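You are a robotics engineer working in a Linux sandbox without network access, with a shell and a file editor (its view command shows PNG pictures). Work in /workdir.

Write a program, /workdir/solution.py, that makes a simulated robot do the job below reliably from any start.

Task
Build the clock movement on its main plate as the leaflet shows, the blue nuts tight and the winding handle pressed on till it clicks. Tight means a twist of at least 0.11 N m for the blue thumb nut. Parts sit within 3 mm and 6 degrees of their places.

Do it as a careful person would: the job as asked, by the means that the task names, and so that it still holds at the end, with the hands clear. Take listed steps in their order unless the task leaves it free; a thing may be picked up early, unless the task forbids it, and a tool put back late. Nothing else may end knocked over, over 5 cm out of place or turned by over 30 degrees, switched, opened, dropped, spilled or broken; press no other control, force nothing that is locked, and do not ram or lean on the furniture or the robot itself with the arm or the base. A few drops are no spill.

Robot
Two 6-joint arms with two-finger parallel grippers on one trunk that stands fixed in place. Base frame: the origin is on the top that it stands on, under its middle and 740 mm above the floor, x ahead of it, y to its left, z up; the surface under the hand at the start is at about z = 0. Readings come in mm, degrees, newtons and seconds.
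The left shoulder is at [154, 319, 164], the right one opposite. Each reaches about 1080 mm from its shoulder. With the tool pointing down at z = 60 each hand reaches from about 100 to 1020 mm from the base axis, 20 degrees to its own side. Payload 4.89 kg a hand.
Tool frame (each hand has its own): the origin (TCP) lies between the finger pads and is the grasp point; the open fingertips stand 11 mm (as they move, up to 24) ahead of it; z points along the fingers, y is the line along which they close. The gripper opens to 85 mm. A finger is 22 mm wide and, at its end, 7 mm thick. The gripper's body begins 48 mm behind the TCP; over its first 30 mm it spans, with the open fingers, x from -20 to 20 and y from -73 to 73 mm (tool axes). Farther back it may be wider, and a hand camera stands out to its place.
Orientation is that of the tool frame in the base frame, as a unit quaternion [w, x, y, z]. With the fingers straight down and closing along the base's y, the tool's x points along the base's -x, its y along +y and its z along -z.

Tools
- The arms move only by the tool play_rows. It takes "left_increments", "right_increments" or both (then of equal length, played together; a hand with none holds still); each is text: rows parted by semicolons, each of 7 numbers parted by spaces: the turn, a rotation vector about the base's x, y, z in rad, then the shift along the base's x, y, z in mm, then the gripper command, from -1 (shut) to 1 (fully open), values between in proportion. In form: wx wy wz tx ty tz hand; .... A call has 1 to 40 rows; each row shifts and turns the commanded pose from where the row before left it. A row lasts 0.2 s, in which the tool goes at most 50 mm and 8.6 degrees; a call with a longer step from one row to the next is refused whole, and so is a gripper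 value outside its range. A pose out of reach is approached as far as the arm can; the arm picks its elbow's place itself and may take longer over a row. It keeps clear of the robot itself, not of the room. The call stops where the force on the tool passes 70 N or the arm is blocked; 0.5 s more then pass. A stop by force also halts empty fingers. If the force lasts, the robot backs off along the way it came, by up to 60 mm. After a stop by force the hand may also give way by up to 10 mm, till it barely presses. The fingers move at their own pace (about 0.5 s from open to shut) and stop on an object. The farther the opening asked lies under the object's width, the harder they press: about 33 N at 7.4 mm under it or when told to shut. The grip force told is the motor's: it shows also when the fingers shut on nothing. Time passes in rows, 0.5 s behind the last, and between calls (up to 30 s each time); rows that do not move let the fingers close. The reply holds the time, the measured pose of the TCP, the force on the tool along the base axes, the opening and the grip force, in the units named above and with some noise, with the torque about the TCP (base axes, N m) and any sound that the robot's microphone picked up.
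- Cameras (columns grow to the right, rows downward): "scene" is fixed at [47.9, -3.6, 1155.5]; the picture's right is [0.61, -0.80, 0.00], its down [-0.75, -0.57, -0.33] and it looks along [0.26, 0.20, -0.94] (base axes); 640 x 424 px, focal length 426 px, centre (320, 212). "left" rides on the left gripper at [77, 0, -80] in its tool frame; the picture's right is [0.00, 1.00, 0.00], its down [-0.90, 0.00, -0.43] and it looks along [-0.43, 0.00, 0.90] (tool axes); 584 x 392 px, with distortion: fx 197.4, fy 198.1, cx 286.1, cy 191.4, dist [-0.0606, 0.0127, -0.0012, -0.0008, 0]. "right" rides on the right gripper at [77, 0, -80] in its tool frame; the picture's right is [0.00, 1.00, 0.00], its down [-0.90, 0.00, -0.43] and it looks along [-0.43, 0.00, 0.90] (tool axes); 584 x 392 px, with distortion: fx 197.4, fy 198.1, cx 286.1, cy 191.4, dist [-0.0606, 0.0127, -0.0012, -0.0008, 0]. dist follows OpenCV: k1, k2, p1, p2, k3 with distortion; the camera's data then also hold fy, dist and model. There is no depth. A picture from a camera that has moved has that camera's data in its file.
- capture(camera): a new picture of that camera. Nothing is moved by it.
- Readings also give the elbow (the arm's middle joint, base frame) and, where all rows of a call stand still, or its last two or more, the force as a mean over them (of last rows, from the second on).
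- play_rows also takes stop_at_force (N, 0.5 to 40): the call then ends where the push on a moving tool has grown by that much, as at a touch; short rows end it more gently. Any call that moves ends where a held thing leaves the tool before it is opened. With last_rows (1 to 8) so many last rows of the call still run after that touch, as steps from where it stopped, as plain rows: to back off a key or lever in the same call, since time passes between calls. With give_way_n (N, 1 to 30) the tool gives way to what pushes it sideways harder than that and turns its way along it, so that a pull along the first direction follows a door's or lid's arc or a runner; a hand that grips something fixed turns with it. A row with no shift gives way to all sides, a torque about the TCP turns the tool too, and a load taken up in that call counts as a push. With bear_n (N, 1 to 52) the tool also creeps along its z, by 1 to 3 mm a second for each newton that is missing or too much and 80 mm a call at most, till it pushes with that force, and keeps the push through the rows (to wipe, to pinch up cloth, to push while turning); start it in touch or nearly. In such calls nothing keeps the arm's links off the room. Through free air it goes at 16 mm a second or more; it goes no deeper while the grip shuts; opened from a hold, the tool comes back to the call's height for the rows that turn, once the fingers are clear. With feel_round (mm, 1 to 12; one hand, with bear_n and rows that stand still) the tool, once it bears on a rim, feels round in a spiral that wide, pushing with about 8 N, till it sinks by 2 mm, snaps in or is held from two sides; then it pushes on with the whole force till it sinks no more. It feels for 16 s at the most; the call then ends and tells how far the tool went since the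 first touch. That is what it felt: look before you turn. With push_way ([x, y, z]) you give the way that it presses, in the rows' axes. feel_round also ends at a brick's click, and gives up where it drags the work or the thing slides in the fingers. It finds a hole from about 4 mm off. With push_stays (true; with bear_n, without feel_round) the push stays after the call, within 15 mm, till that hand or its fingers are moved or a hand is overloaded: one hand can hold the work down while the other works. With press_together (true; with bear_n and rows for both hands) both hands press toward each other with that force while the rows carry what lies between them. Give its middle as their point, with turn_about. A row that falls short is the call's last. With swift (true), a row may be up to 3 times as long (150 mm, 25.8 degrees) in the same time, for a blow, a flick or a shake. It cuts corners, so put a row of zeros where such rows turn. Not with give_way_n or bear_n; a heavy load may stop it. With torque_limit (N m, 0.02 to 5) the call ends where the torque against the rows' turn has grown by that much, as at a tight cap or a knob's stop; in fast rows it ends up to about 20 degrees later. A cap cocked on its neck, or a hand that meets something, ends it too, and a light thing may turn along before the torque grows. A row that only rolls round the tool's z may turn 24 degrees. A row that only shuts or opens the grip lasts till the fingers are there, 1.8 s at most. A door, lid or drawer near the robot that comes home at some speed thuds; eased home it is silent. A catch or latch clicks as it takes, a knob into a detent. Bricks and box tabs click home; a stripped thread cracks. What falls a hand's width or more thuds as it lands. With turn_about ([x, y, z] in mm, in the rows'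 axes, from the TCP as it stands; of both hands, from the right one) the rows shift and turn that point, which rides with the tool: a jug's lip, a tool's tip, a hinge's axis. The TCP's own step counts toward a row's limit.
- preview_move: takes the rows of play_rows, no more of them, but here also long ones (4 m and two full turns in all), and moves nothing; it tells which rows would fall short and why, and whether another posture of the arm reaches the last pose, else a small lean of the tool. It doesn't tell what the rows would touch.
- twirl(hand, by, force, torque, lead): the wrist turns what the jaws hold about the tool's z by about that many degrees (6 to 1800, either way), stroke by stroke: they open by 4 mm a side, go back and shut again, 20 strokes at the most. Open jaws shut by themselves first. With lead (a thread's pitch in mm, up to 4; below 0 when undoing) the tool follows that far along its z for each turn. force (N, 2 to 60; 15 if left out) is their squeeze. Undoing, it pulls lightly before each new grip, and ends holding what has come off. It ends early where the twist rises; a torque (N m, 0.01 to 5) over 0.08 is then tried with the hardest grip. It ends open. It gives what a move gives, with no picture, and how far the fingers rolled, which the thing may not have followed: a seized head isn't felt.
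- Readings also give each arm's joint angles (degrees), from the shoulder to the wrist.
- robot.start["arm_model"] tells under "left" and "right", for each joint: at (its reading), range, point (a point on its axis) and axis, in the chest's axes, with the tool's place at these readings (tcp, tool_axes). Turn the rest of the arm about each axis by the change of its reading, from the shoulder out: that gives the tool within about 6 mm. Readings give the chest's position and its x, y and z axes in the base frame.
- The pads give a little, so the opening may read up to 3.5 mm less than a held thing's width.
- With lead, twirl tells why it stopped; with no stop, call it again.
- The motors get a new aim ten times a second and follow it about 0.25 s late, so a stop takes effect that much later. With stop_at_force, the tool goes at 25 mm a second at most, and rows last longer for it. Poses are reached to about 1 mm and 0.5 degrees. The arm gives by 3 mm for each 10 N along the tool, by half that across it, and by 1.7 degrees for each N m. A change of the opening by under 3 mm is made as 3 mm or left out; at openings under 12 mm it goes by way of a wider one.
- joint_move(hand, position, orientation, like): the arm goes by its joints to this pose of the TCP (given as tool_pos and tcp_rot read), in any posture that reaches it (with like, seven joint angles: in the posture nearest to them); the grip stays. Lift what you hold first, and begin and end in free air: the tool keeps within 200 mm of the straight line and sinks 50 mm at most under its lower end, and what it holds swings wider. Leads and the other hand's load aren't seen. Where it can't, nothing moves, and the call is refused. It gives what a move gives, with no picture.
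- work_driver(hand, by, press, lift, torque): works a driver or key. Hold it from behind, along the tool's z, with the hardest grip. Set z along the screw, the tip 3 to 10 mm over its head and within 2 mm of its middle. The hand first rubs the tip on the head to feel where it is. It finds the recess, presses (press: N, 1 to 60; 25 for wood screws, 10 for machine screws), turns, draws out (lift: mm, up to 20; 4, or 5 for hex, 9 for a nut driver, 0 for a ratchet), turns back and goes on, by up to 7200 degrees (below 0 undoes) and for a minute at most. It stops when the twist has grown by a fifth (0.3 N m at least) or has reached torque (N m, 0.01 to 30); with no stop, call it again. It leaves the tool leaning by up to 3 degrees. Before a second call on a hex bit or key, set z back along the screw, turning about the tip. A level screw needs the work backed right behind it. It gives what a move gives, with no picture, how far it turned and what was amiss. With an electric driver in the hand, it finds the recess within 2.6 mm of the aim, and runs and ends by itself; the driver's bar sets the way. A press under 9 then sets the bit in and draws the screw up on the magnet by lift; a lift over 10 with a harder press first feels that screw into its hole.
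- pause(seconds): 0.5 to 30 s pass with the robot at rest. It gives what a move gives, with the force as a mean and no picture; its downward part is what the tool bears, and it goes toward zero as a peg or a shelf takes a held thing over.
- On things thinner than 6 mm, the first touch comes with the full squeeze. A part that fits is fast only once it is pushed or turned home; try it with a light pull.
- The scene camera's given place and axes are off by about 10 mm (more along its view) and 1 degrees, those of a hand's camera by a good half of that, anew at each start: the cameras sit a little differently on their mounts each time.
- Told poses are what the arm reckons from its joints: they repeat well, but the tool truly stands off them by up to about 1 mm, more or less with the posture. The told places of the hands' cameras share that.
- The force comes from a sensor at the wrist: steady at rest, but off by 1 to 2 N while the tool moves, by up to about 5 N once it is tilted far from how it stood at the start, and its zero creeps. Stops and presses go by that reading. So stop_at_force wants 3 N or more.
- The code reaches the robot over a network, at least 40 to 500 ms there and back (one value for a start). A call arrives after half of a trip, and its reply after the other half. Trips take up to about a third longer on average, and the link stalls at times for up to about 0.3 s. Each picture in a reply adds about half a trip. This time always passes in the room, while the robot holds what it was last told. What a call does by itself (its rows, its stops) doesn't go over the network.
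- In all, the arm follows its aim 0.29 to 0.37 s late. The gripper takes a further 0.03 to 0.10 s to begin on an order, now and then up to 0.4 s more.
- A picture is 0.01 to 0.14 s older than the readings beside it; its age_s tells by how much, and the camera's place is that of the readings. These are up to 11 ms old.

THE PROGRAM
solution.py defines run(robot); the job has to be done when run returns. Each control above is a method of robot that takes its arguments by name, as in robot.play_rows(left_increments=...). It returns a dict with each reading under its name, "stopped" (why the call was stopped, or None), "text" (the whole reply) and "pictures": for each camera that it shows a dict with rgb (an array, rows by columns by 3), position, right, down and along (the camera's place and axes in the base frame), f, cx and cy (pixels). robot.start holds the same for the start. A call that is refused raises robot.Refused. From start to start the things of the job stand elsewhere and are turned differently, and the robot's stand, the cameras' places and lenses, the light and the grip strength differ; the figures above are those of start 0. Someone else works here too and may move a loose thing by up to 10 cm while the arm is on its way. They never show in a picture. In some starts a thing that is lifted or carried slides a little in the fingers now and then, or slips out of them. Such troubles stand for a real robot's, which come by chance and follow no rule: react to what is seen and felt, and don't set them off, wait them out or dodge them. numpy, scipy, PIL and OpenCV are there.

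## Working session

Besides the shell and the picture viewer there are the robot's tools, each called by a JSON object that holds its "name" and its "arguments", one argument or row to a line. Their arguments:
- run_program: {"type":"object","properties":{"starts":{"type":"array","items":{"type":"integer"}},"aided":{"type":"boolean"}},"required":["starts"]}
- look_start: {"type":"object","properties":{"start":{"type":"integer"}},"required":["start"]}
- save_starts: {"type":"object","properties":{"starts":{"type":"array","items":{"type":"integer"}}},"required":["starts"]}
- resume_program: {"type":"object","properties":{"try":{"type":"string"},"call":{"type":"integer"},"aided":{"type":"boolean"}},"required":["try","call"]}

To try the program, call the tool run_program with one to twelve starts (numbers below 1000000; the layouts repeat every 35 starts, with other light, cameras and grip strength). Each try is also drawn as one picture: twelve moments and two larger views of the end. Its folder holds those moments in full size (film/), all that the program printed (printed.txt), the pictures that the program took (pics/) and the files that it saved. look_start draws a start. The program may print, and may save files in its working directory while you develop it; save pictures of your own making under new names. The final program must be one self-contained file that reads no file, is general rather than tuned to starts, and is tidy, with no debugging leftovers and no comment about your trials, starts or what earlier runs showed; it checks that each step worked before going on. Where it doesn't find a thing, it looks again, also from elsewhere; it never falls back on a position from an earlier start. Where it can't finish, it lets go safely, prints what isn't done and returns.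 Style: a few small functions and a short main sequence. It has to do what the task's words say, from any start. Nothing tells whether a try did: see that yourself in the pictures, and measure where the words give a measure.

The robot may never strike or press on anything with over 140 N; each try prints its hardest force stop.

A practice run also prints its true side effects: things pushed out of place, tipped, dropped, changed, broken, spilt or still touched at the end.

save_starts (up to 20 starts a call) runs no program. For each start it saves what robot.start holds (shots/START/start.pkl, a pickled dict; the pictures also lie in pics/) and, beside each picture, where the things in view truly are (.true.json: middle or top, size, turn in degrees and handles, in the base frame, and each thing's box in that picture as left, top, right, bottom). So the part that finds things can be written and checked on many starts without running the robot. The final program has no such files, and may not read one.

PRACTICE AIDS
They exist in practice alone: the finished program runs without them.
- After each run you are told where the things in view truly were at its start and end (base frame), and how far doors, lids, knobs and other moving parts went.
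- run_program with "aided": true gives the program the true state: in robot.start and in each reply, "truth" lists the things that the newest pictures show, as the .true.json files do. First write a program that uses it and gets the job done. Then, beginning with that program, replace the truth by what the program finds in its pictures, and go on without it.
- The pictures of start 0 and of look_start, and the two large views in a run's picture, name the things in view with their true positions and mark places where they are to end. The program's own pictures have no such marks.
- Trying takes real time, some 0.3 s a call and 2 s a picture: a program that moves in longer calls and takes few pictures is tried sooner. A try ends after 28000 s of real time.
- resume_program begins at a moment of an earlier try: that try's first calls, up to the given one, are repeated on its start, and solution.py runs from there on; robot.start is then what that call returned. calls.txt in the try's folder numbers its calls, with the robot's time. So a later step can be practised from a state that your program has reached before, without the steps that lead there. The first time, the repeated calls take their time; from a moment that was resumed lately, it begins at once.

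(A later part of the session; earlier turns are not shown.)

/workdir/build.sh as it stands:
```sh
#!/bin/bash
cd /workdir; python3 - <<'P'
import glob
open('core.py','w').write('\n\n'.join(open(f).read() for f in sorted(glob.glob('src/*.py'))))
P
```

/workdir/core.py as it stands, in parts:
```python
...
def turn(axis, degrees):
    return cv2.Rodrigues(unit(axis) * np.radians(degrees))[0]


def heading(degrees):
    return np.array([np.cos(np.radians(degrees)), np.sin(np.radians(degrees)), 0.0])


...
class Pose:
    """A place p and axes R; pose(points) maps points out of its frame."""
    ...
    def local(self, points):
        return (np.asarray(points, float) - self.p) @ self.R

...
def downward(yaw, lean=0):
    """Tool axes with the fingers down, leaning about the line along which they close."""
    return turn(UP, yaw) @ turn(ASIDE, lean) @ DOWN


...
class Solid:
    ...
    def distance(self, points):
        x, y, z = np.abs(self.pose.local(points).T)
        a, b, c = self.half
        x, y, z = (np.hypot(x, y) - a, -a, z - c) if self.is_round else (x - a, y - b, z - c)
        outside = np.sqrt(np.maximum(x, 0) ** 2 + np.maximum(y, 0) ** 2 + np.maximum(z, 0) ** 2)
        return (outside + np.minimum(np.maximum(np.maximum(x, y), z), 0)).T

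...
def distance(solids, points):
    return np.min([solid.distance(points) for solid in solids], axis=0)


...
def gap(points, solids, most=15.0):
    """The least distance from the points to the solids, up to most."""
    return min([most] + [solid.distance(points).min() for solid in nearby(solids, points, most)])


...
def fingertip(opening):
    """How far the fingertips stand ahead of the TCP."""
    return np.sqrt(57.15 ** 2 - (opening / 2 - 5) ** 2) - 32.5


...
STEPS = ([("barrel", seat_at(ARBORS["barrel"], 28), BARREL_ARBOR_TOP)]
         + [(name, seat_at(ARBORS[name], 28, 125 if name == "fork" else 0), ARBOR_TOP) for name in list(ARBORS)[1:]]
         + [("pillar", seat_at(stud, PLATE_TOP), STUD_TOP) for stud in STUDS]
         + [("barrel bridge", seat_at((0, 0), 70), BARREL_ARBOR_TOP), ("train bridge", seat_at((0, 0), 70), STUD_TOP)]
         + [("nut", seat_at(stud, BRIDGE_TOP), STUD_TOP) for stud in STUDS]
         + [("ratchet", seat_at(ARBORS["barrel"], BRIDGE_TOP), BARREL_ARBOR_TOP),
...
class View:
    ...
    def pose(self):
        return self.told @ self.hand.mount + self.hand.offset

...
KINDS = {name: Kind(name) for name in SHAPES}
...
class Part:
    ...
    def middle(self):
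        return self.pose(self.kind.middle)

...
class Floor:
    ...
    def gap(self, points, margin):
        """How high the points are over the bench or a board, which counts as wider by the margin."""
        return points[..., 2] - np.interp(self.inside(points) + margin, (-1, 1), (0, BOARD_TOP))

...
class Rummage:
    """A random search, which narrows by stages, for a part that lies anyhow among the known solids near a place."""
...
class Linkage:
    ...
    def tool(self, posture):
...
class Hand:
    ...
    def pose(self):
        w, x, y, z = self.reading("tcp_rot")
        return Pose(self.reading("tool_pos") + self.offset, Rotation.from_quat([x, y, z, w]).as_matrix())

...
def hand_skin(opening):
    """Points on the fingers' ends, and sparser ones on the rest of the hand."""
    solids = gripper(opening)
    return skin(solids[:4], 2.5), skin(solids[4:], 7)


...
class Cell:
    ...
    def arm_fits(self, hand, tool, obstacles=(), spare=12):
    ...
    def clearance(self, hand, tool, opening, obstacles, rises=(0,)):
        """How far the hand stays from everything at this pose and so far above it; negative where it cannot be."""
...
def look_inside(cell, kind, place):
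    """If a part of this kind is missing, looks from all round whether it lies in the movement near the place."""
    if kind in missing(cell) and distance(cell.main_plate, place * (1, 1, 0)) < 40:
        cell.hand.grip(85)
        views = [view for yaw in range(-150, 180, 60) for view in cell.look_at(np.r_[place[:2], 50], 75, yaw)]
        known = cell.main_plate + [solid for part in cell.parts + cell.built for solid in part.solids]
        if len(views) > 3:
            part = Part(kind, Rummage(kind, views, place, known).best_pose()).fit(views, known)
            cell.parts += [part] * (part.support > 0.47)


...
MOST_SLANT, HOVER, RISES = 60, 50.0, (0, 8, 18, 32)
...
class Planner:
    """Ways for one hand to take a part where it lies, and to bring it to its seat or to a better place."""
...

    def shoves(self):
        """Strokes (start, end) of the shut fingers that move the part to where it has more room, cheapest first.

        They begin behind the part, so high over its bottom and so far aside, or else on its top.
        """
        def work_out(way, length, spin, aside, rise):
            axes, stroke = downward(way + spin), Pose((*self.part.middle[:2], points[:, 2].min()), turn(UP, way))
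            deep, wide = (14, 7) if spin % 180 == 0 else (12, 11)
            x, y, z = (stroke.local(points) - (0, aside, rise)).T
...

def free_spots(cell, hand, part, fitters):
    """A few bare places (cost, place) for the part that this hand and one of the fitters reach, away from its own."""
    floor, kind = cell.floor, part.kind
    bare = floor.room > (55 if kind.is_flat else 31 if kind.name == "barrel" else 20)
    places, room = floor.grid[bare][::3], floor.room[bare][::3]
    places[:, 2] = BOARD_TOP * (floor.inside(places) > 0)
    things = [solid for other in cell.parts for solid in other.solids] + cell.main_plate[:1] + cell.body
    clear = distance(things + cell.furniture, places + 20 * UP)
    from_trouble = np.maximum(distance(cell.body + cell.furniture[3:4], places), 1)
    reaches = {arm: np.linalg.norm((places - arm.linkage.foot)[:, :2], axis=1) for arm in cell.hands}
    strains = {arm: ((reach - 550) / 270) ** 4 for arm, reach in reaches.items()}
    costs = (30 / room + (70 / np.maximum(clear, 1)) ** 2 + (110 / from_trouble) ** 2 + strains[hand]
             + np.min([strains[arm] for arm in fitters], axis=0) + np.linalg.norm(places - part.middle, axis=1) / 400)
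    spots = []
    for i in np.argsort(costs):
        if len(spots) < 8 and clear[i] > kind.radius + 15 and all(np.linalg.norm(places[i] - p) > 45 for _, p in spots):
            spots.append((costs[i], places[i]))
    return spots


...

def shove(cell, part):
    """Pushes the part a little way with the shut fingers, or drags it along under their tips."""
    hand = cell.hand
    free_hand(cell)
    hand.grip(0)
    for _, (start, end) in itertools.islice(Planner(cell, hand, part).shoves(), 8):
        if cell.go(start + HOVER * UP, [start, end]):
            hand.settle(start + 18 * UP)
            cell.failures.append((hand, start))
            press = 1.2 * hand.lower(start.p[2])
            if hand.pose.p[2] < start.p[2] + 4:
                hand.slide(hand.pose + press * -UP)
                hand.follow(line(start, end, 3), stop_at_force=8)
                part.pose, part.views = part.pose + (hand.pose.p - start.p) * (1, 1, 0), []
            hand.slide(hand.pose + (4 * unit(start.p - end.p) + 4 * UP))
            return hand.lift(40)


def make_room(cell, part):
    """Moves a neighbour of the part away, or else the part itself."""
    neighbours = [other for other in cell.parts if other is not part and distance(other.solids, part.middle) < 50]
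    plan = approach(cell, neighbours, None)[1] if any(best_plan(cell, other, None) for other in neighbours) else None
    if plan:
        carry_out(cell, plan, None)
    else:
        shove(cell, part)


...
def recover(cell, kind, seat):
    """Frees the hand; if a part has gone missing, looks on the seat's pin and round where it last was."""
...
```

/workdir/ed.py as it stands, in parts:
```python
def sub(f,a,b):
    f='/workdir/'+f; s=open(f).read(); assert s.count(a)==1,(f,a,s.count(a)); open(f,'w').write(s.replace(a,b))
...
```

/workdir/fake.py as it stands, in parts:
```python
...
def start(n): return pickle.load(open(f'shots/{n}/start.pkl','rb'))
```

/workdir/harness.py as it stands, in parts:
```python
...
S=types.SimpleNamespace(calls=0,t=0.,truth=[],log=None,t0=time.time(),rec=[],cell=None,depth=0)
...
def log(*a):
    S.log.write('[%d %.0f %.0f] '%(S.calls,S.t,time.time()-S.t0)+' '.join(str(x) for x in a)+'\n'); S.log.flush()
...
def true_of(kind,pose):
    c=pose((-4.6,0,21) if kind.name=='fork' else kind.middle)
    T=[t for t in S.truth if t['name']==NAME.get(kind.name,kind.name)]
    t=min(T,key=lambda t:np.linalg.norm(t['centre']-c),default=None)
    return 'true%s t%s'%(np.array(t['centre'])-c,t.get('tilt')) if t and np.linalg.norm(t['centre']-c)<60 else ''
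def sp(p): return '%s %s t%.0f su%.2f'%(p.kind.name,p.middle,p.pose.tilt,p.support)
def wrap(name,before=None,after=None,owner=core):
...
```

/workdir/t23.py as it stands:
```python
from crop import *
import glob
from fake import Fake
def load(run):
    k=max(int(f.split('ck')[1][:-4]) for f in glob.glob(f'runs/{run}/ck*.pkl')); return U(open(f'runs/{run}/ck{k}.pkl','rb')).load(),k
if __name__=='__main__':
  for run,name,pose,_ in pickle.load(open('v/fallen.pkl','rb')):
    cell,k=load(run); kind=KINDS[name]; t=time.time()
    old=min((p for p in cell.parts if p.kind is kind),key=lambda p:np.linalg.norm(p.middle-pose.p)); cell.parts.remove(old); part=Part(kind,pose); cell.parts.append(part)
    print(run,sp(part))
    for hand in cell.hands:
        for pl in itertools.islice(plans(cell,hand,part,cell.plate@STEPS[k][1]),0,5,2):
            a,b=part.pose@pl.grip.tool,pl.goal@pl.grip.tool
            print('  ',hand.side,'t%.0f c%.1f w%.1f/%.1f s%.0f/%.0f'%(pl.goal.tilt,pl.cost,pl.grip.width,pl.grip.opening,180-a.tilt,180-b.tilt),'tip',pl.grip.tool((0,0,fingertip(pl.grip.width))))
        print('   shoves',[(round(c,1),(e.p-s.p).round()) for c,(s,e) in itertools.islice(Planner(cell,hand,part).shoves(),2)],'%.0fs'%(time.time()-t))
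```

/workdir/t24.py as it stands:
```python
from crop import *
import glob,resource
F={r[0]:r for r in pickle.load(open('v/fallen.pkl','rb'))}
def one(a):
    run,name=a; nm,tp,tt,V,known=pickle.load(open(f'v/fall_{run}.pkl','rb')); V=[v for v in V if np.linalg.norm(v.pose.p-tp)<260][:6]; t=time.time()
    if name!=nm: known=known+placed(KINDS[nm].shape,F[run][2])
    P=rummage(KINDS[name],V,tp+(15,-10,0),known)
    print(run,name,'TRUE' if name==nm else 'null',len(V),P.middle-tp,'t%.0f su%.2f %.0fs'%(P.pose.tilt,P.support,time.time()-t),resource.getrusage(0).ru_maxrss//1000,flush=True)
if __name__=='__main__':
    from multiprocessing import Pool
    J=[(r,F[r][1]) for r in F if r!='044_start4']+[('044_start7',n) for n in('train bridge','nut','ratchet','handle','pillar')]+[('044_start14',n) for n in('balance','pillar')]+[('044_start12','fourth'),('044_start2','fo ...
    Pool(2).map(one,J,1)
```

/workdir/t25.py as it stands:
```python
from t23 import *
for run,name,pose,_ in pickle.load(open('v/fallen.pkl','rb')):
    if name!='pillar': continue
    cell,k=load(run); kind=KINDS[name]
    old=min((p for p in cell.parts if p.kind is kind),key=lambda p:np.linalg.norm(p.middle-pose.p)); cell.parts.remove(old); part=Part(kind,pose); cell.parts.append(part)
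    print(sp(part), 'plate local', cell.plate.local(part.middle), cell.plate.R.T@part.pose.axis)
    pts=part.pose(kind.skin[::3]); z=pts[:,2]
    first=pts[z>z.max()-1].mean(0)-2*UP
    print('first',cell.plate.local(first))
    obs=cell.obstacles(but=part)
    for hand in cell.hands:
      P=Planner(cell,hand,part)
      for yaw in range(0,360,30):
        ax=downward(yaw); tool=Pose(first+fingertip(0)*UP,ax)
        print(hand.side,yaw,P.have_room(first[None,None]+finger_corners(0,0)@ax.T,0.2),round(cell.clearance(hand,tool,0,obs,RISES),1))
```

View /workdir/v/m.png

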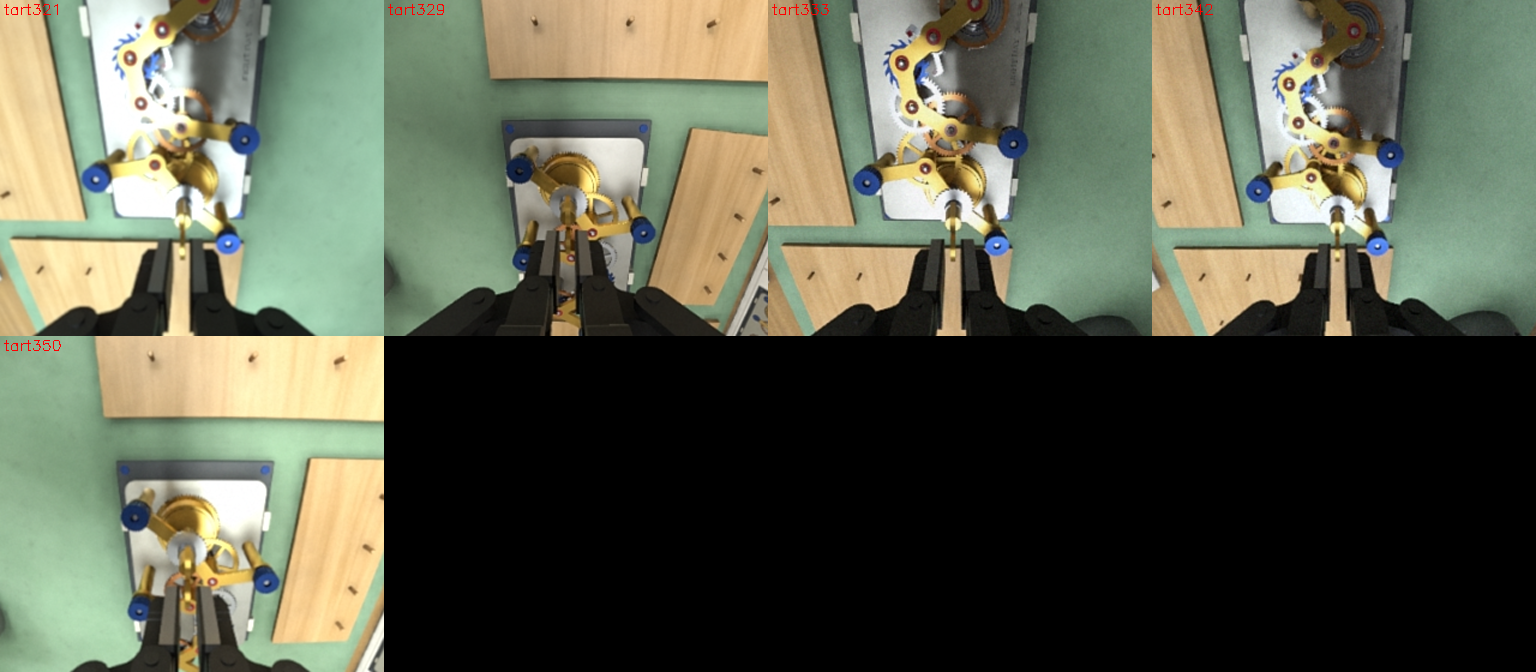

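```bash
cd /workdir; cat stub.py; cat harness.py; cat probes.py; cat lg2.sh
```

```text
import sys; sys.path.insert(0,'/workdir')
def run(robot):
    import harness; harness.main(robot)
"""development harness round core.py: logs, checkpoints, records"""
import sys,time,pickle,types,json,os,traceback,io
import core
from core import *
np.set_printoptions(precision=1,suppress=True,linewidth=200)
S=types.SimpleNamespace(calls=0,t=0.,truth=[],log=None,t0=time.time(),rec=[],cell=None,depth=0)
NAME={'barrel':'mainspring barrel','centre':'centre wheel','third':'third wheel','fourth':'fourth wheel','escape':'escape wheel','fork':'pallet fork','balance':'balance wheel','ratchet':'ratchet wheel','pillar':'brass pillar','nut':'blue thumb nut','handle':'winding handle'}
def log(*a):
    S.log.write('[%d %.0f %.0f] '%(S.calls,S.t,time.time()-S.t0)+' '.join(str(x) for x in a)+'\n'); S.log.flush()
class Rec:
    def __init__(s,robot): s.r=robot; s.start=robot.start; s.Refused=robot.Refused
    def __getattr__(s,n):
        f=getattr(s.r,n)
        def g(**k):
            r=f(**k); S.calls+=1; S.t=r.get('time',S.t)
            if S.t>4000: raise KeyboardInterrupt('dev time limit')
            if n=='capture': S.truth=r.get('truth',[])
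            if n!='preview_move' and (r.get('stopped') or r.get('heard')):
                h=S.cell.hand.side; log('   *',n,str(r.get('stopped'))[:70],r.get('heard') or '',np.array(r[h+'_tool_pos'])+S.cell.hand.offset,'F',np.array(r[h+'_ft_force']),'w',r[h+'_grip_width'])
            if n=='preview_move' and 'every row' not in r['text']: log('   refused',S.goal,r['text'][:150].replace('\n',' '))
            if n=='twirl': log('   twirl',r['text'][-330:].replace('\n',' | '))
            return r
        return g
class P(pickle.Pickler):
    keep=False
    def persistent_id(s,o):
        if isinstance(o,Rec): return 'robot'
        if isinstance(o,Kind): return 'kind:'+o.name
        if isinstance(o,View) and not s.keep: return 'view'
        if isinstance(o,np.ndarray) and o.ndim==3 and o.dtype==np.uint8 and not s.keep: return 'view'
class U(pickle.Unpickler):
    robot=None
    def persistent_load(s,k): return s.robot if k=='robot' else None if k=='view' else KINDS[k[5:]]
def slim(v):
    w=View.__new__(View); w.__dict__={k:x for k,x in v.__dict__.items() if k not in('slopes','chances','evidence','finger_mask')}
    w.hand=types.SimpleNamespace(mount=v.hand.mount,offset=v.hand.offset,pose=v.hand.pose,width=v.hand.width,side=v.hand.side); return w
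def record(tag,**k):
    p=P(S.recf); p.keep=True; p.dump(dict(tag=tag,call=S.calls,truth=S.truth,**{a:slim(b) if isinstance(b,View) else [slim(v) for v in b] if a=='views' else b for a,b in k.items()})); S.recf.flush()
def records(f):
    f=open(f,'rb')
    while True:
        try: yield U(f).load()
        except EOFError: return
def true_of(kind,pose):
    c=pose((-4.6,0,21) if kind.name=='fork' else kind.middle)
    T=[t for t in S.truth if t['name']==NAME.get(kind.name,kind.name)]
    t=min(T,key=lambda t:np.linalg.norm(t['centre']-c),default=None)
    return 'true%s t%s'%(np.array(t['centre'])-c,t.get('tilt')) if t and np.linalg.norm(t['centre']-c)<60 else ''
def sp(p): return '%s %s t%.0f su%.2f'%(p.kind.name,p.middle,p.pose.tilt,p.support)
def wrap(name,before=None,after=None,owner=core):
    if not hasattr(owner,name): return
    f=getattr(owner,name)
    def g(*a,**k):
        if before: before(*a,**k)
        r=f(*a,**k)
        if after: after(r,*a,**k)
        return r
    setattr(owner,name,g)
def checkpoint(cell,*a):
    n=len(cell.built); P(open(f'ck{n}.pkl','wb')).dump(cell); log('=== step',n,a[0])
def install():
    exec(open('/workdir/probes.py').read(),globals())
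def main(robot):
    S.log=open('log.txt','w'); S.recf=open('rec.pkl','wb'); r=Rec(robot); cfg=json.load(open('/workdir/dev.json')); install()
    init=Cell.__init__
    def cell_init(self,robot):
        if cfg.get('ckpt'):
            u=U(open('/workdir/'+cfg['ckpt'],'rb')); u.robot=r; self.__dict__=u.load().__dict__
            for h in self.hands: h.reply=robot.start
            core.survey=lambda cell:None; core.STEPS_ALL=core.STEPS
        else: init(self,robot)
        S.cell=self
    Cell.__init__=cell_init
    fit=core.fit_part; todo=iter(range(99))
    def fit_part(cell,*step):
        k=next(todo)
        if k<len(cell.built): return
        if k>=cfg.get('stop',99): raise Trouble('dev stop')
        checkpoint(cell,*step); fit(cell,*step)
    core.fit_part=fit_part
    core.print=lambda *a:(log('PRINT',*a),print(*a))
    try:
        if cfg.get('script'):
            Cell(r); exec(open('/workdir/'+cfg['script']).read(),dict(globals(),cell=S.cell,robot=r))
        else: core.run(r)
    except (Exception,KeyboardInterrupt):
        log(traceback.format_exc()); print(traceback.format_exc()[-600:])
    import resource
    print('rss',resource.getrusage(0).ru_maxrss//1000,'cpu %.0f'%time.process_time(),'built',len(S.cell.built),'calls',S.calls,'sim %.0f real %.0f'%(S.t,time.time()-S.t0))
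wrap('survey',after=lambda r,cell:log('survey',cell.plate.p,'off',cell.hands[1].offset,'missing',[k.name for k in missing(cell)],[sp(p) for p in cell.parts if not p.is_upright]))
wrap('take_stock',after=lambda r,cell,views,grid,doubted=():(log(' stock',len(views),[sp(p)+' '+true_of(p.kind,p.pose) for p in r][:4],'miss',[k.name for k in missing(cell)]),
     len(views)<6 and record('stock',views=views,found=[(p.kind,p.pose) for p in r],doubted=[(p.kind,p.pose) for p in doubted],parts=[(p.kind,p.pose) for p in cell.parts if p not in r],built=[(p.kind,p.pose) for p in cell.built],centre=grid.mean((0,1)))))
def _plan(r,cell,part,seat):
    if not r: return log(' no plan')
    a,b=part.pose@r.grip.tool,r.goal@r.grip.tool
    log(' plan',r.hand.side,'seat' if r.is_seat else 'relay t%.0f %s'%(r.goal.tilt,r.goal.p),'c%.1f w%.1f/%.1f s%.0f/%.0f'%(r.cost,r.grip.width,r.grip.opening,180-a.tilt,180-b.tilt),'tip',r.grip.tool((0,0,fingertip(r.grip.width))))
wrap('reachable_plan',after=_plan)
wrap('take',after=lambda r,cell,part,grip:log(' took',sp(part),true_of(part.kind,part.pose),'w',cell.hand.width))
def _hold(r,hand,view):
    kind=hand.load.kind; f=hand.load.pose; d=S.held.step_to(f); log(' hold',f(kind.middle)-S.held(kind.middle),np.degrees(d[3:]),'w',hand.width,'su %.2f'%edge_support(kind.shape,hand.pose@f,[view]),true_of(kind,hand.pose@f)); record('hold',view=view,kind=kind,held=S.held,fitted=f,width=hand.width)
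wrap('check_load',before=lambda hand,view:setattr(S,'held',hand.load.pose),after=_hold)
wrap('slide_on',before=lambda hand,seated,entry:log(' slide from',hand.pose.p),after=lambda r,hand,seated,entry:log(' slid to %.1f over seat'%(hand.pose.p[2]-seated),hand.pose.p))
wrap('put_down',after=lambda r,cell,place:log(' put down',sp(cell.parts[-1])))
wrap('shove',before=lambda cell,part:log('PRINT shove',sp(part)),after=lambda r,cell,part:log(' shoved',sp(part)))
wrap('tighten',before=lambda hand:log(' nut from',hand.pose.p),after=lambda r,hand:log(' nut to',hand.pose.p)); core.FASTENINGS['nut']=core.tighten
_look=Hand.look
def _look2(self):
    S.view=_look(self); return S.view
Hand.look=_look2
_go=Cell.go
def _go2(self,goal,onward=()):
    r=_go(self,goal,onward)
    if self.hand.holds and r and S.top>168: log(' high carry %.0f'%S.top)
    return r
Cell.go=_go2
wrap('route',after=lambda r,*a,**k:setattr(S,'top',max(p.p[2] for p in r) if r else 0),owner=Cell)
wrap('sits_right',after=lambda r,cell,kind,seat:(log(' sits',r,'%.2f'%edge_support(kind.shape,seat,[S.view],[s for o in cell.built for s in o.solids]),true_of(kind,seat)),record('sits',view=S.view,kind=kind,pose=seat,built=[(p.kind,p.pose) for p in cell.built],plate=cell.plate)))
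wrap('route',before=lambda cell,goal,onward=():setattr(S,'goal','%s %s s%.0f'%(cell.hand.side,goal.p,180-goal.tilt)),owner=Cell); S.goal=''
_cfg=json.load(open('/workdir/dev.json')); S.drops=0; _rng=np.random.default_rng()
if _cfg.get('chaos'):
    _go3=Cell.go
    def _go4(self,goal,onward=()):
        if self.hand.holds and S.drops<_cfg.get('most',4) and len(self.built)>=_cfg.get('from',0) and _rng.random()<_cfg['chaos']:
            poses=self.route(goal,onward) or []
            over=[i for i,p in enumerate(poses) if i and (np.abs(self.plate.local(p.p)[:2])<(105,68)).all()]
            if over:
                self.hand.follow(poses[:_rng.choice(over)+1]); S.drops+=1
                log('PRINT TESTDROP',self.hand.load.kind.name,self.plate.local(self.hand.pose.p))
                self.hand.grip(self.hand.width+14); self.hand.grip(0); raise Trouble('test drop')
        return _go3(self,goal,onward)
    Cell.go=_go4
#!/bin/bash
awk -v a=$2 -v b=$3 '{n=substr($1,2)+0; if(n>=a&&n<=b)print}' /workdir/runs/$1/log.txt | grep -v "   twirl" | sed -e 's/stopped in row//; s/play_rows//; s/the force on the tool changed by as mu[a-z]*/touch/' | cut -c1-220
```

```bash
cd /workdir; export OMP_NUM_THREADS=1 OPENBLAS_NUM_THREADS=1; cat >> t25.py <<'E'
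    hand=cell.hands[1]; P=Planner(cell,hand,part)
    for lean in (0,10,20,30):
      for off in (0,5):
        out=[]
        for way in range(0,360,30):
          for spin in (0,90,180,270):
            ax=turn(heading(way+90),lean)@downward(way+spin); tip=first+off*heading(way); tool=Pose(tip-fingertip(0)*ax[:,2],ax)
            c=cell.clearance(hand,tool,0,obs,RISES)
            if c>0.6: out.append((round(np.degrees(np.arctan2(*(cell.plate.R.T@heading(way))[1::-1]))),spin,round(c,1)))
        print(lean,off,out)
E
python3 t25.py | tail -8; for s in 2 7 12 14 4; do echo == $s; grep -n -B3 -A3 TESTDROP runs/044_start$s/log.txt | tail -7 | cut -c1-200; done
```

```text
0 0 []
0 5 []
10 0 []
10 5 []
20 0 []
20 5 []
30 0 []
30 5 []
== 2
86-[474 920 807]  stock 3 ['balance [315.2 273.3  29.4] t0 su0.56 true[-0.2 -0.3 -0.4] t0'] miss []
87-[476 920 808]  plan left seat c1.2 w40.0/50.0 s0/0 tip [ 0.   0.  32.7]
88-[486 941 818]  took balance [315.2 273.3  29.4] t0 su0.56 true[-0.2 -0.3 -0.4] t0 w 39.2
89:[489 946 822] PRINT TESTDROP balance [  0.4  12.8 144. ]
90-[491 949 824] PRINT Trying again: test drop.
91-[506 971 837]  stock 4 [] miss ['balance']
92-[510 978 841]    refused left [ -93.1 -272.   139.8] s0 left hand would fall short: row 11 (row 11: the arm would meet the other arm; short by 30.0 mm and 0.0 degrees; no clear posture reaches the 
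== 7
131-[678 1186 1020]  stock 3 ['barrel bridge [ 337.3 -198.4   20.3] t0 su0.69 true[-0.3 -0.6 -0.3] t0'] miss []
132-[680 1186 1021]  plan right seat c1.9 w10.0/20.0 s0/0 tip [-43.9   1.9  -2.5]
133-[690 1202 1030]  took barrel bridge [ 337.3 -198.4   20.4] t0 su0.69 true[-0.3 -0.6 -0.4] t0 w 10.0
134:[693 1208 1037] PRINT TESTDROP barrel bridge [-22.9  14.  126.7]
135-[695 1211 1039] PRINT Trying again: test drop.
136-[707 1230 1054]  stock 3 [] miss ['barrel bridge']
137-[719 1255 1068]  stock 4 [] miss ['barrel bridge']
== 12
26-[211 370 445]  stock 3 ['third [142.  198.4  20.4] t0 su0.63 true[ 0.  -1.4  0.6] t0'] miss []
27-[213 370 446]  plan right seat c0.9 w11.7/21.7 s0/0 tip [ 0.   0.  30.4]
28-[223 388 456]  took third [142.  198.5  20.7] t0 su0.63 true[ 0.  -1.5  0.3] t0 w 12.0
29:[226 393 461] PRINT TESTDROP third [-38.8 -16.8 158.3]
30-[228 396 463] PRINT Trying again: test drop.
31-[240 413 476]  stock 3 [] miss ['third']
32-[252 435 491]  stock 4 [] miss ['third']
== 14
64-[380 735 689]  stock 3 ['fork [463.4 287.2  29. ] t0 su0.67 true[ 0.7 -0.4 -0. ] t0'] miss []
65-[382 735 691]  plan right seat c2.7 w11.7/21.7 s0/0 tip [ 0.   0.  34.4]
66-[388 751 697]  took fork [463.3 287.2  29.1] t0 su0.67 true[ 0.8 -0.4 -0.1] t0 w 12.5
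67:[391 757 701] PRINT TESTDROP fork [ 28.   17.3 146.9]
68-[393 760 702] PRINT Trying again: test drop.
69-[405 779 720]  stock 3 [] miss ['fork']
70-[417 809 735]  stock 4 [] miss ['fork']
== 4
112-[598 1257 1018]  stock 3 ['pillar [ 514.6 -226.2   22.2] t0 su0.73 true[-0.6 -0.8 -0.2] t0'] miss []
113-[600 1257 1019]  plan left seat c1.2 w11.7/21.7 s0/0 tip [ 0.  0. 33.]
114-[610 1281 1029]  took pillar [ 514.5 -226.2   22.2] t0 su0.73 true[-0.5 -0.8 -0.2] t0 w 12.2
115:[613 1286 1033] PRINT TESTDROP pillar [-35.7  50.4 153.5]
116-[615 1290 1035] PRINT Trying again: test drop.
117-[627 1308 1046]  stock 3 ['pillar [ 342.1 -293.2   49. ] t0 su0.70 true[-0.1 -0.8 -1. ] t0'] miss []
118-[636 1330 1058]  stock 3 ['pillar [ 342.3 -293.1   48.5] t0 su0.71 true[-0.3 -0.9 -0.5] t0'] miss []
```

```bash
cd /workdir; export OMP_NUM_THREADS=1 OPENBLAS_NUM_THREADS=1; cat >> t25.py <<'E'
    for lean in (0,20):
      for yaw in (150,180,210):
        ax=turn(heading(yaw+90),lean)@downward(yaw+90); tool=Pose(first-fingertip(0)*ax[:,2],ax); f,r=(tool(p) for p in hand_skin(0))
        print(lean,yaw,cell.arm_fits(hand,tool,obs),[(cell.plate.local(s.pose.p).round().tolist(),s.half.round(1).tolist(),round(s.distance(r).min(),1)) for s in obs if s.distance(r).min()<5],gap(f,obs),gap(r,cell.furniture+cell.body,22))
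E
python3 t25.py | tail -6
```

```text
0 150 True [([-10.0, -45.0, 55.0], [2.4, 2.4, 29.0], np.float64(3.0))] 0.9723871887668629 22
0 180 True [([-58.0, -8.0, 59.0], [1.8, 1.8, 32.0], np.float64(-0.9))] -0.643270563174184 22
0 210 True [([-58.0, -8.0, 59.0], [1.8, 1.8, 32.0], np.float64(0.6)), ([-10.0, -45.0, 55.0], [2.4, 2.4, 29.0], np.float64(2.9))] 2.1715266424761985 22
20 150 False [] 1.919094005957536 22
20 180 False [] 1.7580267982138977 22
20 210 False [([-10.0, -45.0, 55.0], [2.4, 2.4, 29.0], np.float64(3.0)), ([-10.0, -45.0, 48.0], [5.8, 5.8, 22.0], np.float64(4.2))] 4.724688727853323 22
```

```bash
cd /workdir; diff sol045.py core.py | grep -v "^>" | head -150
```

```text
590a591
704a706,711
707c714
<         return not 1 < self.pose.tilt < 174 and self.support > 0.47 and self.bottom > PLATE_TOP - 3
---
743c750
<                 start = Pose(start.p, frame(UP, start.R[:, 0]))
---
928a936,1043
1343a1459,1469
1385a1512,1513
1433c1561
<     return Hold(name, 10, 0, 4, cost, spins=(0, 180), place=Pose((a + b) / 2, frame(UP, b - a)))
---
1618,1620c1746,1751
<         """Strokes (start, end) of the shut fingers that push the part to where it has more room, cheapest first."""
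<         def work_out(way, length, aside, rise, spin):
<             axes, stroke = downward(way + spin), Pose((*self.part.middle[:2], points[:, 2].min() + rise), turn(UP, way))
---
1622,1623c1753,1754
<             x, y, z = stroke.local(points).T
<             if not ((np.abs(y - aside) < wide - 1) & (z > 2)).any():
---
1625,1626c1756,1761
<             back = x[(np.abs(y - aside) < wide + 2 + 7 * (z > 4) * (wide == 7)) & (z > -1)].min() - deep - 3
<             tips = stroke([(back + ahead, aside, 0) for ahead in range(0, length + 6, 5)])
---
1635a1771
1640,1641c1776,1777
<             options += [(2 * jam + 12 * crowding + abs(aside) / 6 + rise / 4, way, length, aside, rise, spin)
<                         for aside in range(-8, 9) for rise in (1.5, 4, 7, 10) for spin in range(0, 360, 90)]
---
1704a1841,1851
1707,1708c1854,1855
<     on_pin = [part for part in parts if seat and np.linalg.norm((part.middle - seat(part.kind.middle))[:2]) < 6]
<     parts = sorted(on_pin or parts, key=lambda p: (not p.is_upright, np.linalg.norm(p.middle - cell.hand.pose.p)))
---
1713,1717c1860
<     seen = [other for other in inspect(cell, part.middle)
<             if other.kind is part.kind and np.linalg.norm(other.middle - part.middle) < 25]
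<     if not seen:
<         raise Trouble(f"the {part.kind.name} is not where it was thought to be")
<     part = min(seen, key=lambda other: np.linalg.norm(other.middle - part.middle))
---
1923c2066
<     """Pushes the part a little way with the shut fingers."""
---
1931,1933c2074,2078
<             if not hand.lower(start.p[2]):
<                 hand.slide(end, 3, stop_at_force=8)
<                 part.pose += hand.pose.p - start.p
---
1959a2105
1963a2110
```

```bash
cd /workdir; export OMP_NUM_THREADS=1 OPENBLAS_NUM_THREADS=1; cat > e1.py <<'E'
from ed import *
old=open('sol045.py').read()
def cut(a,b): i=old.index(a); return old[i:old.index(b,i)]
s=open('src/60_plan.py').read(); i=s.index('    def shoves(self):'); j=s.index('def free_spots(')
open('src/60_plan.py','w').write(s[:i]+cut('    def shoves(self):','def free_spots(')+s[j:])
s=open('src/70_build.py').read(); i=s.index('def shove(cell'); j=s.index('def make_room(')
new=cut('def shove(cell','def make_room(').replace("part.pose += hand.pose.p - start.p","part.pose, part.views = part.pose + (hand.pose.p - start.p), []")
open('src/70_build.py','w').write(s[:i]+new+s[j:])
sub('harness.py',"            core.survey=lambda cell:None; core.STEPS_ALL=core.STEPS\n","""            core.survey=lambda cell:None; core.STEPS_ALL=core.STEPS
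            if cfg.get('lost'):
                def lost(cell):
                    name,seat,_=STEPS[len(cell.built)]; cell.hand=next(h for h in cell.hands if h.pose.p[2]<400)
                    cell.parts.remove(min((p for p in cell.parts if p.kind.name==name),key=lambda p:np.linalg.norm(p.middle[:2]-cfg['lost'])))
                    cell.last_seen=cell.hand.pose.p; cell.hand.opening=0; core.recover(cell,KINDS[name],cell.plate@seat)
                core.survey=lost
""")
E
python3 e1.py; ./build.sh; awk 'length>120' core.py; cat >> probes.py <<'E'
wrap('look_inside',before=lambda cell,kind,place:setattr(S,'n',len(cell.parts)),after=lambda r,cell,kind,place:log(' inside',kind.name,place,[sp(p)+' '+true_of(p.kind,p.pose) for p in cell.parts[S.n:]]))
_bp=Rummage.best_pose
def _bp2(self):
    t=time.process_time(); r=_bp(self); log(' rummage',r(self.kind.middle),'t%.0f'%r.tilt,true_of(self.kind,r),'%.0fs'%(time.process_time()-t)); return r
Rummage.best_pose=_bp2
E
sed -i 's/P=rummage(KINDS\[name\],V,tp+(15,-10,0),known)/P=Part(KINDS[name],Rummage(KINDS[name],V,tp+(15,-10,0),known).best_pose()).fit(V,known)/' t24.py; grep -n "def shove" -A18 src/70_build.py; time python3 t24.py; sed -n 486,492p runs/044_start2/calls.txt | cut -c1-150
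```

```text
248:def shove(cell, part):
249-    """Pushes the part a little way with the shut fingers."""
250-    hand = cell.hand
251-    free_hand(cell)
252-    hand.grip(0)
253-    for _, (start, end) in itertools.islice(Planner(cell, hand, part).shoves(), 8):
254-        if cell.go(start + HOVER * UP, [start, end]):
255-            hand.settle(start + 18 * UP)
256-            cell.failures.append((hand, start))
257-            if not hand.lower(start.p[2]):
258-                hand.slide(end, 3, stop_at_force=8)
259-                part.pose, part.views = part.pose + (hand.pose.p - start.p), []
260-            hand.slide(hand.pose + (4 * unit(start.p - end.p) + 4 * UP))
261-            return hand.lift(40)
262-
263-
264-def make_room(cell, part):
265-    """Moves a neighbour of the part away, or else the part itself."""
266-    neighbours = [other for other in cell.parts if other is not part and distance(other.solids, part.middle) < 50]
044_start14 fork TRUE 5 [-0.9 -0.3  0.7] t87 su0.57 51s 278
044_start12 third TRUE 6 [-0.6  0.7  0.5] t136 su0.53 61s 301
044_start2 balance TRUE 4 [-0.1  0.6  0.2] t55 su0.58 43s 278
044_start7 barrel bridge TRUE 6 [ 0.3 -0.   0.2] t91 su0.57 63s 305
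044_start7 train bridge null 6 [ 73.8   6.6 -24.9] t55 su0.45 65s 311
044_start7 nut null 6 [ 79.4  13.  -60.9] t0 su0.79 62s 305
044_start7 ratchet null 6 [ -4.1 -69.  -16.9] t99 su0.26 63s 311
044_start7 handle null 6 [ 12.2  -9.1 -24.1] t138 su0.48 63s 311
044_start7 pillar null 6 [  5.7  17.4 -14.7] t87 su0.31 63s 311
044_start14 balance null 5 [ 10.9 -17.5  -2. ] t87 su0.38 53s 311
044_start14 pillar null 5 [-12.8  40.3  -3.8] t62 su0.33 50s 311
044_start12 fourth null 6 [16.7  1.  12.9] t64 su0.31 59s 311
044_start2 fork null 4 [ -7.8 -10.2  -0.2] t106 su0.39 41s 311
486 940.6 s play_rows
487 942.4 s play_rows
488 942.7 s preview_move
489 946.3 s play_rows
490 947.8 s play_rows
491 949.4 s play_rows
492 950.9 s play_rows
real	6m16.504s
user	12m7.424s
sys	0m0.908s
```

```bash
cd /workdir; sed -i 's/part.support > 0.47)$/part.support > 0.5)/' src/55_survey.py; grep -n "part.support > 0.5" src/55_survey.py; ./build.sh; cp stub.py solution.py; echo '{"ckpt":"runs/044_start2/ck6.pkl","lost":[315,273],"stop":7}' > dev.json
```

```text
79:            cell.parts += [part] * (part.support > 0.5)
```

{"name": "resume_program", "arguments": {
  "try": "044_start2",
  "call": 491,
  "aided": true
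}}

```text
start 2: the program ran to its end; ended at 1163 s after 103 calls; force stops 0; side effects: none; picture: runs/047_start2/film.png
truly, at the start (base frame, mm): mainspring barrel middle [411.0, 404.0, 27.0], turned -13.0 degrees; centre wheel middle [261.0, 192.0, 21.0], turned 104.0 degrees; third wheel middle [170.0, 215.0, 21.0], turned 6.0 degrees; fourth wheel middle [452.0, 251.0, 29.0], turned -171.0 degrees; escape wheel middle [529.0, 433.0, 21.0], turned -179.0 degrees; pallet fork middle [206.0, 67.0, 21.0], turned -58.0 degrees; balance wheel middle [315.0, 273.0, 29.0], turned -151.0 degrees; ratchet wheel middle [484.0, 335.0, 14.0], turned 175.0 degrees; barrel bridge middle [422.0, -167.0, 20.0], turned -86.0 degrees; train bridge middle [258.0, -200.0, 20.0], turned -86.0 degrees; brass pillar middle [458.0, 168.0, 30.0], turned 48.0 degrees; brass pillar middle [449.0, 36.0, 30.0], turned 32.0 degrees; brass pillar middle [318.0, 191.0, 22.0], turned -136.0 degrees; brass pillar middle [281.0, -34.0, 28.0], turned -69.0 degrees; blue thumb nut middle [385.0, 186.0, 9.0], turned -102.0 degrees; blue thumb nut middle [403.0, 57.0, 15.0], turned -85.0 degrees
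truly, at the end (base frame, mm): mainspring barrel middle [284.0, 128.0, 49.0], turned -73.0 degrees; centre wheel middle [304.0, 100.0, 49.0], turned 108.0 degrees; third wheel middle [286.0, 74.0, 49.0], turned -71.0 degrees; fourth wheel middle [310.0, 60.0, 49.0], turned -95.0 degrees; escape wheel middle [314.0, 36.0, 49.0], turned 6.0 degrees; pallet fork middle [291.0, 20.0, 49.0], turned 35.0 degrees; balance wheel middle [272.0, 6.0, 49.0], turned -138.0 degrees; ratchet wheel middle [484.0, 335.0, 14.0], turned 175.0 degrees; barrel bridge middle [422.0, -167.0, 20.0], turned -86.0 degrees; train bridge middle [258.0, -200.0, 20.0], turned -86.0 degrees; brass pillar middle [458.0, 168.0, 30.0], turned 48.0 degrees; brass pillar middle [449.0, 36.0, 30.0], turned 32.0 degrees; brass pillar middle [318.0, 191.0, 22.0], turned -136.0 degrees; brass pillar middle [281.0, -34.0, 28.0], turned -69.0 degrees; blue thumb nut middle [385.0, 186.0, 9.0], turned -102.0 degrees; blue thumb nut middle [403.0, 57.0, 15.0], turned -85.0 degrees
Stopped: dev stop. Not fitted: pillar, pillar, pillar, pillar, barrel bridge, train bridge, nut, nut, nut, nut, ratchet, handle.
rss 324 cpu 75 built 7 calls 103 sim 1163 real 269
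```

```bash
cd /workdir; cut -c1-200 runs/047_start2/log.txt; echo '{"ckpt":"runs/044_start12/ck2.pkl","lost":[142,198],"stop":3}' > dev.json
```

```text
[15 972 20]  stock 4 [] miss ['balance']
[34 1002 108]  rummage [305.7  76.5  66.5] t55 true[ 0.3 -0.5 -1.5] t55 49s
[34 1002 109]  inside balance [305.   69.9 143.6] ['balance [305.9  76.7  65.9] t55 su0.54 true[ 0.1 -0.7 -0.9] t55']
[34 1002 109] === step 6 balance
[36 1002 133]  plan left relay t0 [ 119.3 -214.5    0. ] c5.4 w40.0/50.0 s25/30 tip [-0.4  1.4 33.2]
[46 1054 150]  took balance [305.9  76.7  65.9] t55 su0.54 true[ 0.1 -0.7 -0.9] t55 w 40.0
[50 1061 159]  hold [-0.3  0.4  0. ] [ 0.  0. -0.] w 40.0 su 0.50 true[-0.4 -1.4 -0.2] t1
[56 1072 172]    * play_rows stopped in row 12 (left hand): the force on the tool changed by as muc  [ 119.2 -204.9   52.1] F [ 0.7 -0.1  0.6] w 40.0
[60 1079 177]  put down balance [ 119.4 -214.9   21.8] t0 su0.00
[69 1096 195]  stock 3 ['balance [ 118.8 -215.5   21.3] t0 su0.53 true[-0.8 -0.5 -0.3] t0'] miss []
[71 1096 196]  plan left seat c0.9 w40.0/50.0 s0/0 tip [ 0.   0.  32.7]
[81 1119 214]  took balance [ 118.8 -215.5   21.2] t0 su0.53 true[-0.8 -0.5 -0.2] t0 w 39.2
[85 1126 225]  hold [-0.2 -0.   0. ] [-0.  0. -0.] w 39.2 su 0.56 true[-0.  -0.2 -1. ] t1
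[90 1134 236]  slide from [272.2   6.1 135.7]
[91 1136 239]    * play_rows stopped in row 9 (left hand): the force on the tool changed by as much  [272.5   6.8 129.4] F [ 0.8  0.5 -0.3] w 39.2
[92 1146 255]    * play_rows stopped in row 3 (left hand): it sank and bears again, or is held from  [271.9   6.4  83.6] F [1.3 0.7 0.4] w 39.2
[92 1146 255]  slid to 0.2 over seat [271.9   6.4  83.6]
[96 1150 260]  sits True 0.52 true[-0.9 -0.8  0. ] t0
[96 1150 260] PRINT Stopped: dev stop. Not fitted: pillar, pillar, pillar, pillar, barrel bridge, train bridge, nut, nut, nut, nut, ratchet, handle.
```

{"name": "resume_program", "arguments": {
  "try": "044_start12",
  "call": 228,
  "aided": true
}}

```text
start 12: the program ran to its end; ended at 815 s after 216 calls; force stops 3, the hardest at 90 N; side effects: none; picture: runs/048_start12/film.png
truly, at the start (base frame, mm): mainspring barrel middle [236.0, 214.0, 29.0], turned 79.0 degrees; centre wheel middle [171.0, -30.0, 21.0], turned 95.0 degrees; third wheel middle [309.0, 105.0, 19.0], turned 66.0 degrees; fourth wheel middle [78.0, 90.0, 21.0], turned -14.0 degrees; escape wheel middle [396.0, 153.0, 29.0], turned -2.0 degrees; pallet fork middle [300.0, 282.0, 29.0], turned -109.0 degrees; balance wheel middle [362.0, -116.0, 27.0], turned 89.0 degrees; ratchet wheel middle [245.0, 122.0, 14.0], turned -138.0 degrees; barrel bridge middle [385.0, -259.0, 20.0], turned -91.0 degrees; train bridge middle [219.0, -278.0, 20.0], turned -91.0 degrees; brass pillar middle [523.0, 291.0, 22.0], turned -164.0 degrees; brass pillar middle [370.0, 82.0, 22.0], turned -60.0 degrees; brass pillar middle [507.0, 64.0, 22.0], turned 176.0 degrees; brass pillar middle [454.0, -27.0, 30.0], turned -173.0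 degrees; blue thumb nut middle [487.0, -67.0, 15.0], turned 174.0 degrees; blue thumb nut middle [111.0, -76.0, 7.0], turned 47.0 degrees
truly, at the end (base frame, mm): mainspring barrel middle [284.0, 28.0, 49.0], turned 65.0 degrees; centre wheel middle [304.0, 0.0, 49.0], turned 131.0 degrees; third wheel middle [286.0, -26.0, 49.0], turned 71.0 degrees; fourth wheel middle [78.0, 90.0, 21.0], turned -14.0 degrees; escape wheel middle [396.0, 153.0, 29.0], turned -2.0 degrees; pallet fork middle [300.0, 282.0, 29.0], turned -109.0 degrees; balance wheel middle [362.0, -116.0, 27.0], turned 89.0 degrees; ratchet wheel middle [245.0, 122.0, 14.0], turned -138.0 degrees; barrel bridge middle [385.0, -259.0, 20.0], turned -91.0 degrees; train bridge middle [219.0, -278.0, 20.0], turned -91.0 degrees; brass pillar middle [523.0, 291.0, 22.0], turned -164.0 degrees; brass pillar middle [370.0, 82.0, 22.0], turned -60.0 degrees; brass pillar middle [507.0, 64.0, 22.0], turned 176.0 degrees; brass pillar middle [454.0, -27.0, 30.0], turned -173.0 degrees; blue thumb nut middle [487.0, -67.0, 15.0], turned 174.0 degrees; blue thumb nut middle [111.0, -76.0, 7.0], turned 47.0 degrees
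Trying again: the way was cut short: stopped in row 3 (right hand): the force on the tool passed its limit at 86 N (the readings are from after the stop); the commanded pose is now the measured one.
Trying again: the third is not where it was thought to be.
Stopped: dev stop. Not fitted: fourth, escape, fork, balance, pillar, pillar, pillar, pillar, barrel bridge, train bridge, nut, nut, nut, nut, ratchet, handle.
rss 392 cpu 126 built 3 calls 216 sim 815 real 479
```

```bash
cd /workdir; cut -c1-200 runs/048_start12/log.txt; echo '{"ckpt":"runs/044_start14/ck5.pkl","lost":[463,287],"stop":6}' > dev.json
```

```text
[12 414 16]  stock 3 [] miss ['third']
[24 436 36]  stock 4 [] miss ['third']
[43 464 109]  rummage [268.7 -19.3  45.5] t134 true[ 0.3 -0.7 -0.5] t135 39s
[43 464 110]  inside third [274.8   9.8 158.3] ['third [268.6 -19.3  45.4] t135 su0.55 true[ 0.4 -0.7 -0.4] t135']
[43 464 110] === step 2 third
[45 464 134]  plan right relay t76 [ 82.7 225.8  15.8] c18.6 w11.6/21.6 s25/34 tip [2.8 1.  7. ]
[55 518 154]  took third [268.5 -19.3  45.3] t135 su0.55 true[ 0.5 -0.7 -0.3] t135 w 13.5
[58 521 158]    * play_rows stopped in row 3 (right hand): the force on the tool passed its limit   [270.6 -25.7  88.7] F [-0.3 -0.1 -2.8] w 4.0
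[60 522 160]    * play_rows stopped in row 3 (right hand): the force on the tool passed its limit   [270.5 -25.7  91.6] F [ 0.3 -0.2 -1.7] w 4.0
[62 524 161]    * play_rows stopped in row 3 (right hand): the force on the tool passed its limit   [270.5 -24.8 101.3] F [1.1 0.8 0.8] w 0.0
[62 524 161] PRINT Trying again: the way was cut short: stopped in row 3 (right hand): the force on the tool passed its limit at 86 N (the readings are from after the stop); the commanded pose is now 
[74 542 178]  stock 3 [] miss ['third']
[86 564 197]  stock 4 [] miss ['third']
[105 593 271]  rummage [268.6 -14.1  45.3] t134 true[ 0.4 -0.9 -0.3] t134 40s
[105 593 272]  inside third [270.6 -25.7  88.7] ['third [268.6 -14.1  45.2] t134 su0.53 true[ 0.4 -0.9 -0.2] t134']
[107 593 297]  plan right relay t76 [ 82.7 225.8  15.8] c21.1 w44.5/54.5 s19/44 tip [-2.7  1.3 24.5]
[117 642 312]  took third [268.6 -14.1  45.2] t134 su0.53 true[ 0.4 -0.9 -0.2] t134 w 43.2
[121 651 324]  hold [-0.2  0.5 -0. ] [-0. -0.  0.] w 43.2 su 0.58 true[ 1.2 -1.4 -0.8] t76
[127 662 336]    * play_rows stopped in row 12 (right hand): the force on the tool changed by as mu  [ 92.8 225.9  35.1] F [ 1.5  0.2 -3.1] w 43.2
[131 669 343]  put down third [103.1 225.5  21.9] t76 su0.00
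[140 686 359]  stock 3 ['third [ 75.  211.5  16.7] t56 su0.51 true[ 0.  -1.5 -0.7] t55'] miss []
[140 686 359] PRINT Trying again: the third is not where it was thought to be.
[152 710 380]  stock 3 ['third [ 74.9 211.4  16.4] t56 su0.53 true[ 0.1 -1.4 -0.4] t55'] miss []
[154 710 381]  plan right relay t0 [154.2 150.9   0. ] c4.3 w11.7/21.7 s28/30 tip [-0.  -3.  32.4]
[164 727 395]  took third [ 74.9 211.3  16. ] t56 su0.53 true[ 0.1 -1.3 -0. ] t55 w 12.5
[168 732 401]  hold [0.1 0.2 0. ] [-0.  0. -0.] w 12.5 su 0.62 true[-0.1 -1.7 -0.5] t1
[170 737 407]    * play_rows stopped in row 13 (right hand): the force on the tool changed by as mu  [159.8 159.3  54.4] F [-1.8  3.2  2.1] w 12.5
[173 742 411]  put down third [155.1 151.5  21.2] t0 su0.00
[182 761 427]  stock 3 ['third [154.7 150.9  20.5] t0 su0.67 true[ 0.3 -0.9  0.5] t0'] miss []
[184 761 428]  plan right seat c0.9 w11.7/21.7 s0/0 tip [ 0.   0.  30.4]
[194 778 442]  took third [154.7 150.9  20.8] t0 su0.67 true[ 0.3 -0.9  0.2] t0 w 12.5
[198 784 450]  hold [ 0.4 -0.5 -0. ] [ 0.  0. -0.] w 12.5 su 0.56 true[ 1.1 -1.5  0.2] t1
[203 791 458]  slide from [286.2 -23.9 135.4]
[205 799 467]    * play_rows stopped in row 22 (right hand): the force on the tool changed by as mu  [285.7 -23.9  83.1] F [-0.5  1.   1.2] w 12.5
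[205 799 467]  slid to -0.3 over seat [285.7 -23.9  83.1]
[209 804 471]  sits True 0.54 true[ 0.6 -1.2 -0. ] t0
[209 804 471] PRINT Stopped: dev stop. Not fitted: fourth, escape, fork, balance, pillar, pillar, pillar, pillar, barrel bridge, train bridge, nut, nut, nut, nut, ratchet, handle.
```

{"name": "resume_program", "arguments": {
  "try": "044_start14",
  "call": 393,
  "aided": true
}}

```text
start 14: the program ran to its end; ended at 1446 s after 304 calls; force stops 1, the hardest at 84 N; side effects: none; picture: runs/049_start14/film.png
truly, at the start (base frame, mm): mainspring barrel middle [59.0, 104.0, 21.0], turned 82.0 degrees; centre wheel middle [101.0, 263.0, 21.0], turned -67.0 degrees; third wheel middle [440.0, 407.0, 21.0], turned 171.0 degrees; fourth wheel middle [288.0, 180.0, 27.0], turned 58.0 degrees; escape wheel middle [261.0, 316.0, 29.0], turned 161.0 degrees; pallet fork middle [464.0, 287.0, 29.0], turned 123.0 degrees; balance wheel middle [331.0, 246.0, 29.0], turned 33.0 degrees; ratchet wheel middle [399.0, 231.0, 14.0], turned -19.0 degrees; barrel bridge middle [445.0, -164.0, 20.0], turned -92.0 degrees; train bridge middle [279.0, -179.0, 20.0], turned -92.0 degrees; brass pillar middle [355.0, -58.0, 22.0], turned -117.0 degrees; brass pillar middle [397.0, 82.0, 30.0], turned 54.0 degrees; brass pillar middle [525.0, 376.0, 22.0], turned 103.0 degrees; brass pillar middle [462.0, 195.0, 22.0], turned 147.0 degrees; blue thumb nut middle [354.0, 181.0, 13.0], turned -42.0 degrees; blue thumb nut middle [524.0, 293.0, 7.0], turned -7.0 degrees
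truly, at the end (base frame, mm): mainspring barrel middle [284.0, 128.0, 49.0], turned 113.0 degrees; centre wheel middle [304.0, 100.0, 49.0], turned -53.0 degrees; third wheel middle [286.0, 74.0, 49.0], turned 132.0 degrees; fourth wheel middle [310.0, 61.0, 49.0], turned -3.0 degrees; escape wheel middle [315.0, 36.0, 49.0], turned 147.0 degrees; pallet fork middle [291.0, 20.0, 49.0], turned 35.0 degrees; balance wheel middle [331.0, 245.0, 29.0], turned 33.0 degrees; ratchet wheel middle [399.0, 231.0, 14.0], turned -19.0 degrees; barrel bridge middle [445.0, -164.0, 20.0], turned -92.0 degrees; train bridge middle [279.0, -179.0, 20.0], turned -92.0 degrees; brass pillar middle [355.0, -58.0, 22.0], turned -117.0 degrees; brass pillar middle [397.0, 82.0, 30.0], turned 54.0 degrees; brass pillar middle [525.0, 376.0, 22.0], turned 103.0 degrees; brass pillar middle [462.0, 195.0, 22.0], turned 147.0 degrees; blue thumb nut middle [415.0, -23.0, 15.0], turned -148.0 degrees; winding handle middle [186.0, 68.0, 5.0], turned -93.0 degrees
Trying again: the way was cut short: stopped in row 5 (right hand): the force on the tool passed its limit at 84 N (the readings are from after the stop); the commanded pose is now the measured one.
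Trying again: the way was cut short: stopped in row 1 (right hand): the held thing left the tool; the commanded pose is now the measured one.
Trying again: the grip on the fork missed.
Stopped: dev stop. Not fitted: balance, pillar, pillar, pillar, pillar, barrel bridge, train bridge, nut, nut, nut, nut, ratchet, handle.
rss 450 cpu 298 built 6 calls 304 sim 1446 real 845
```

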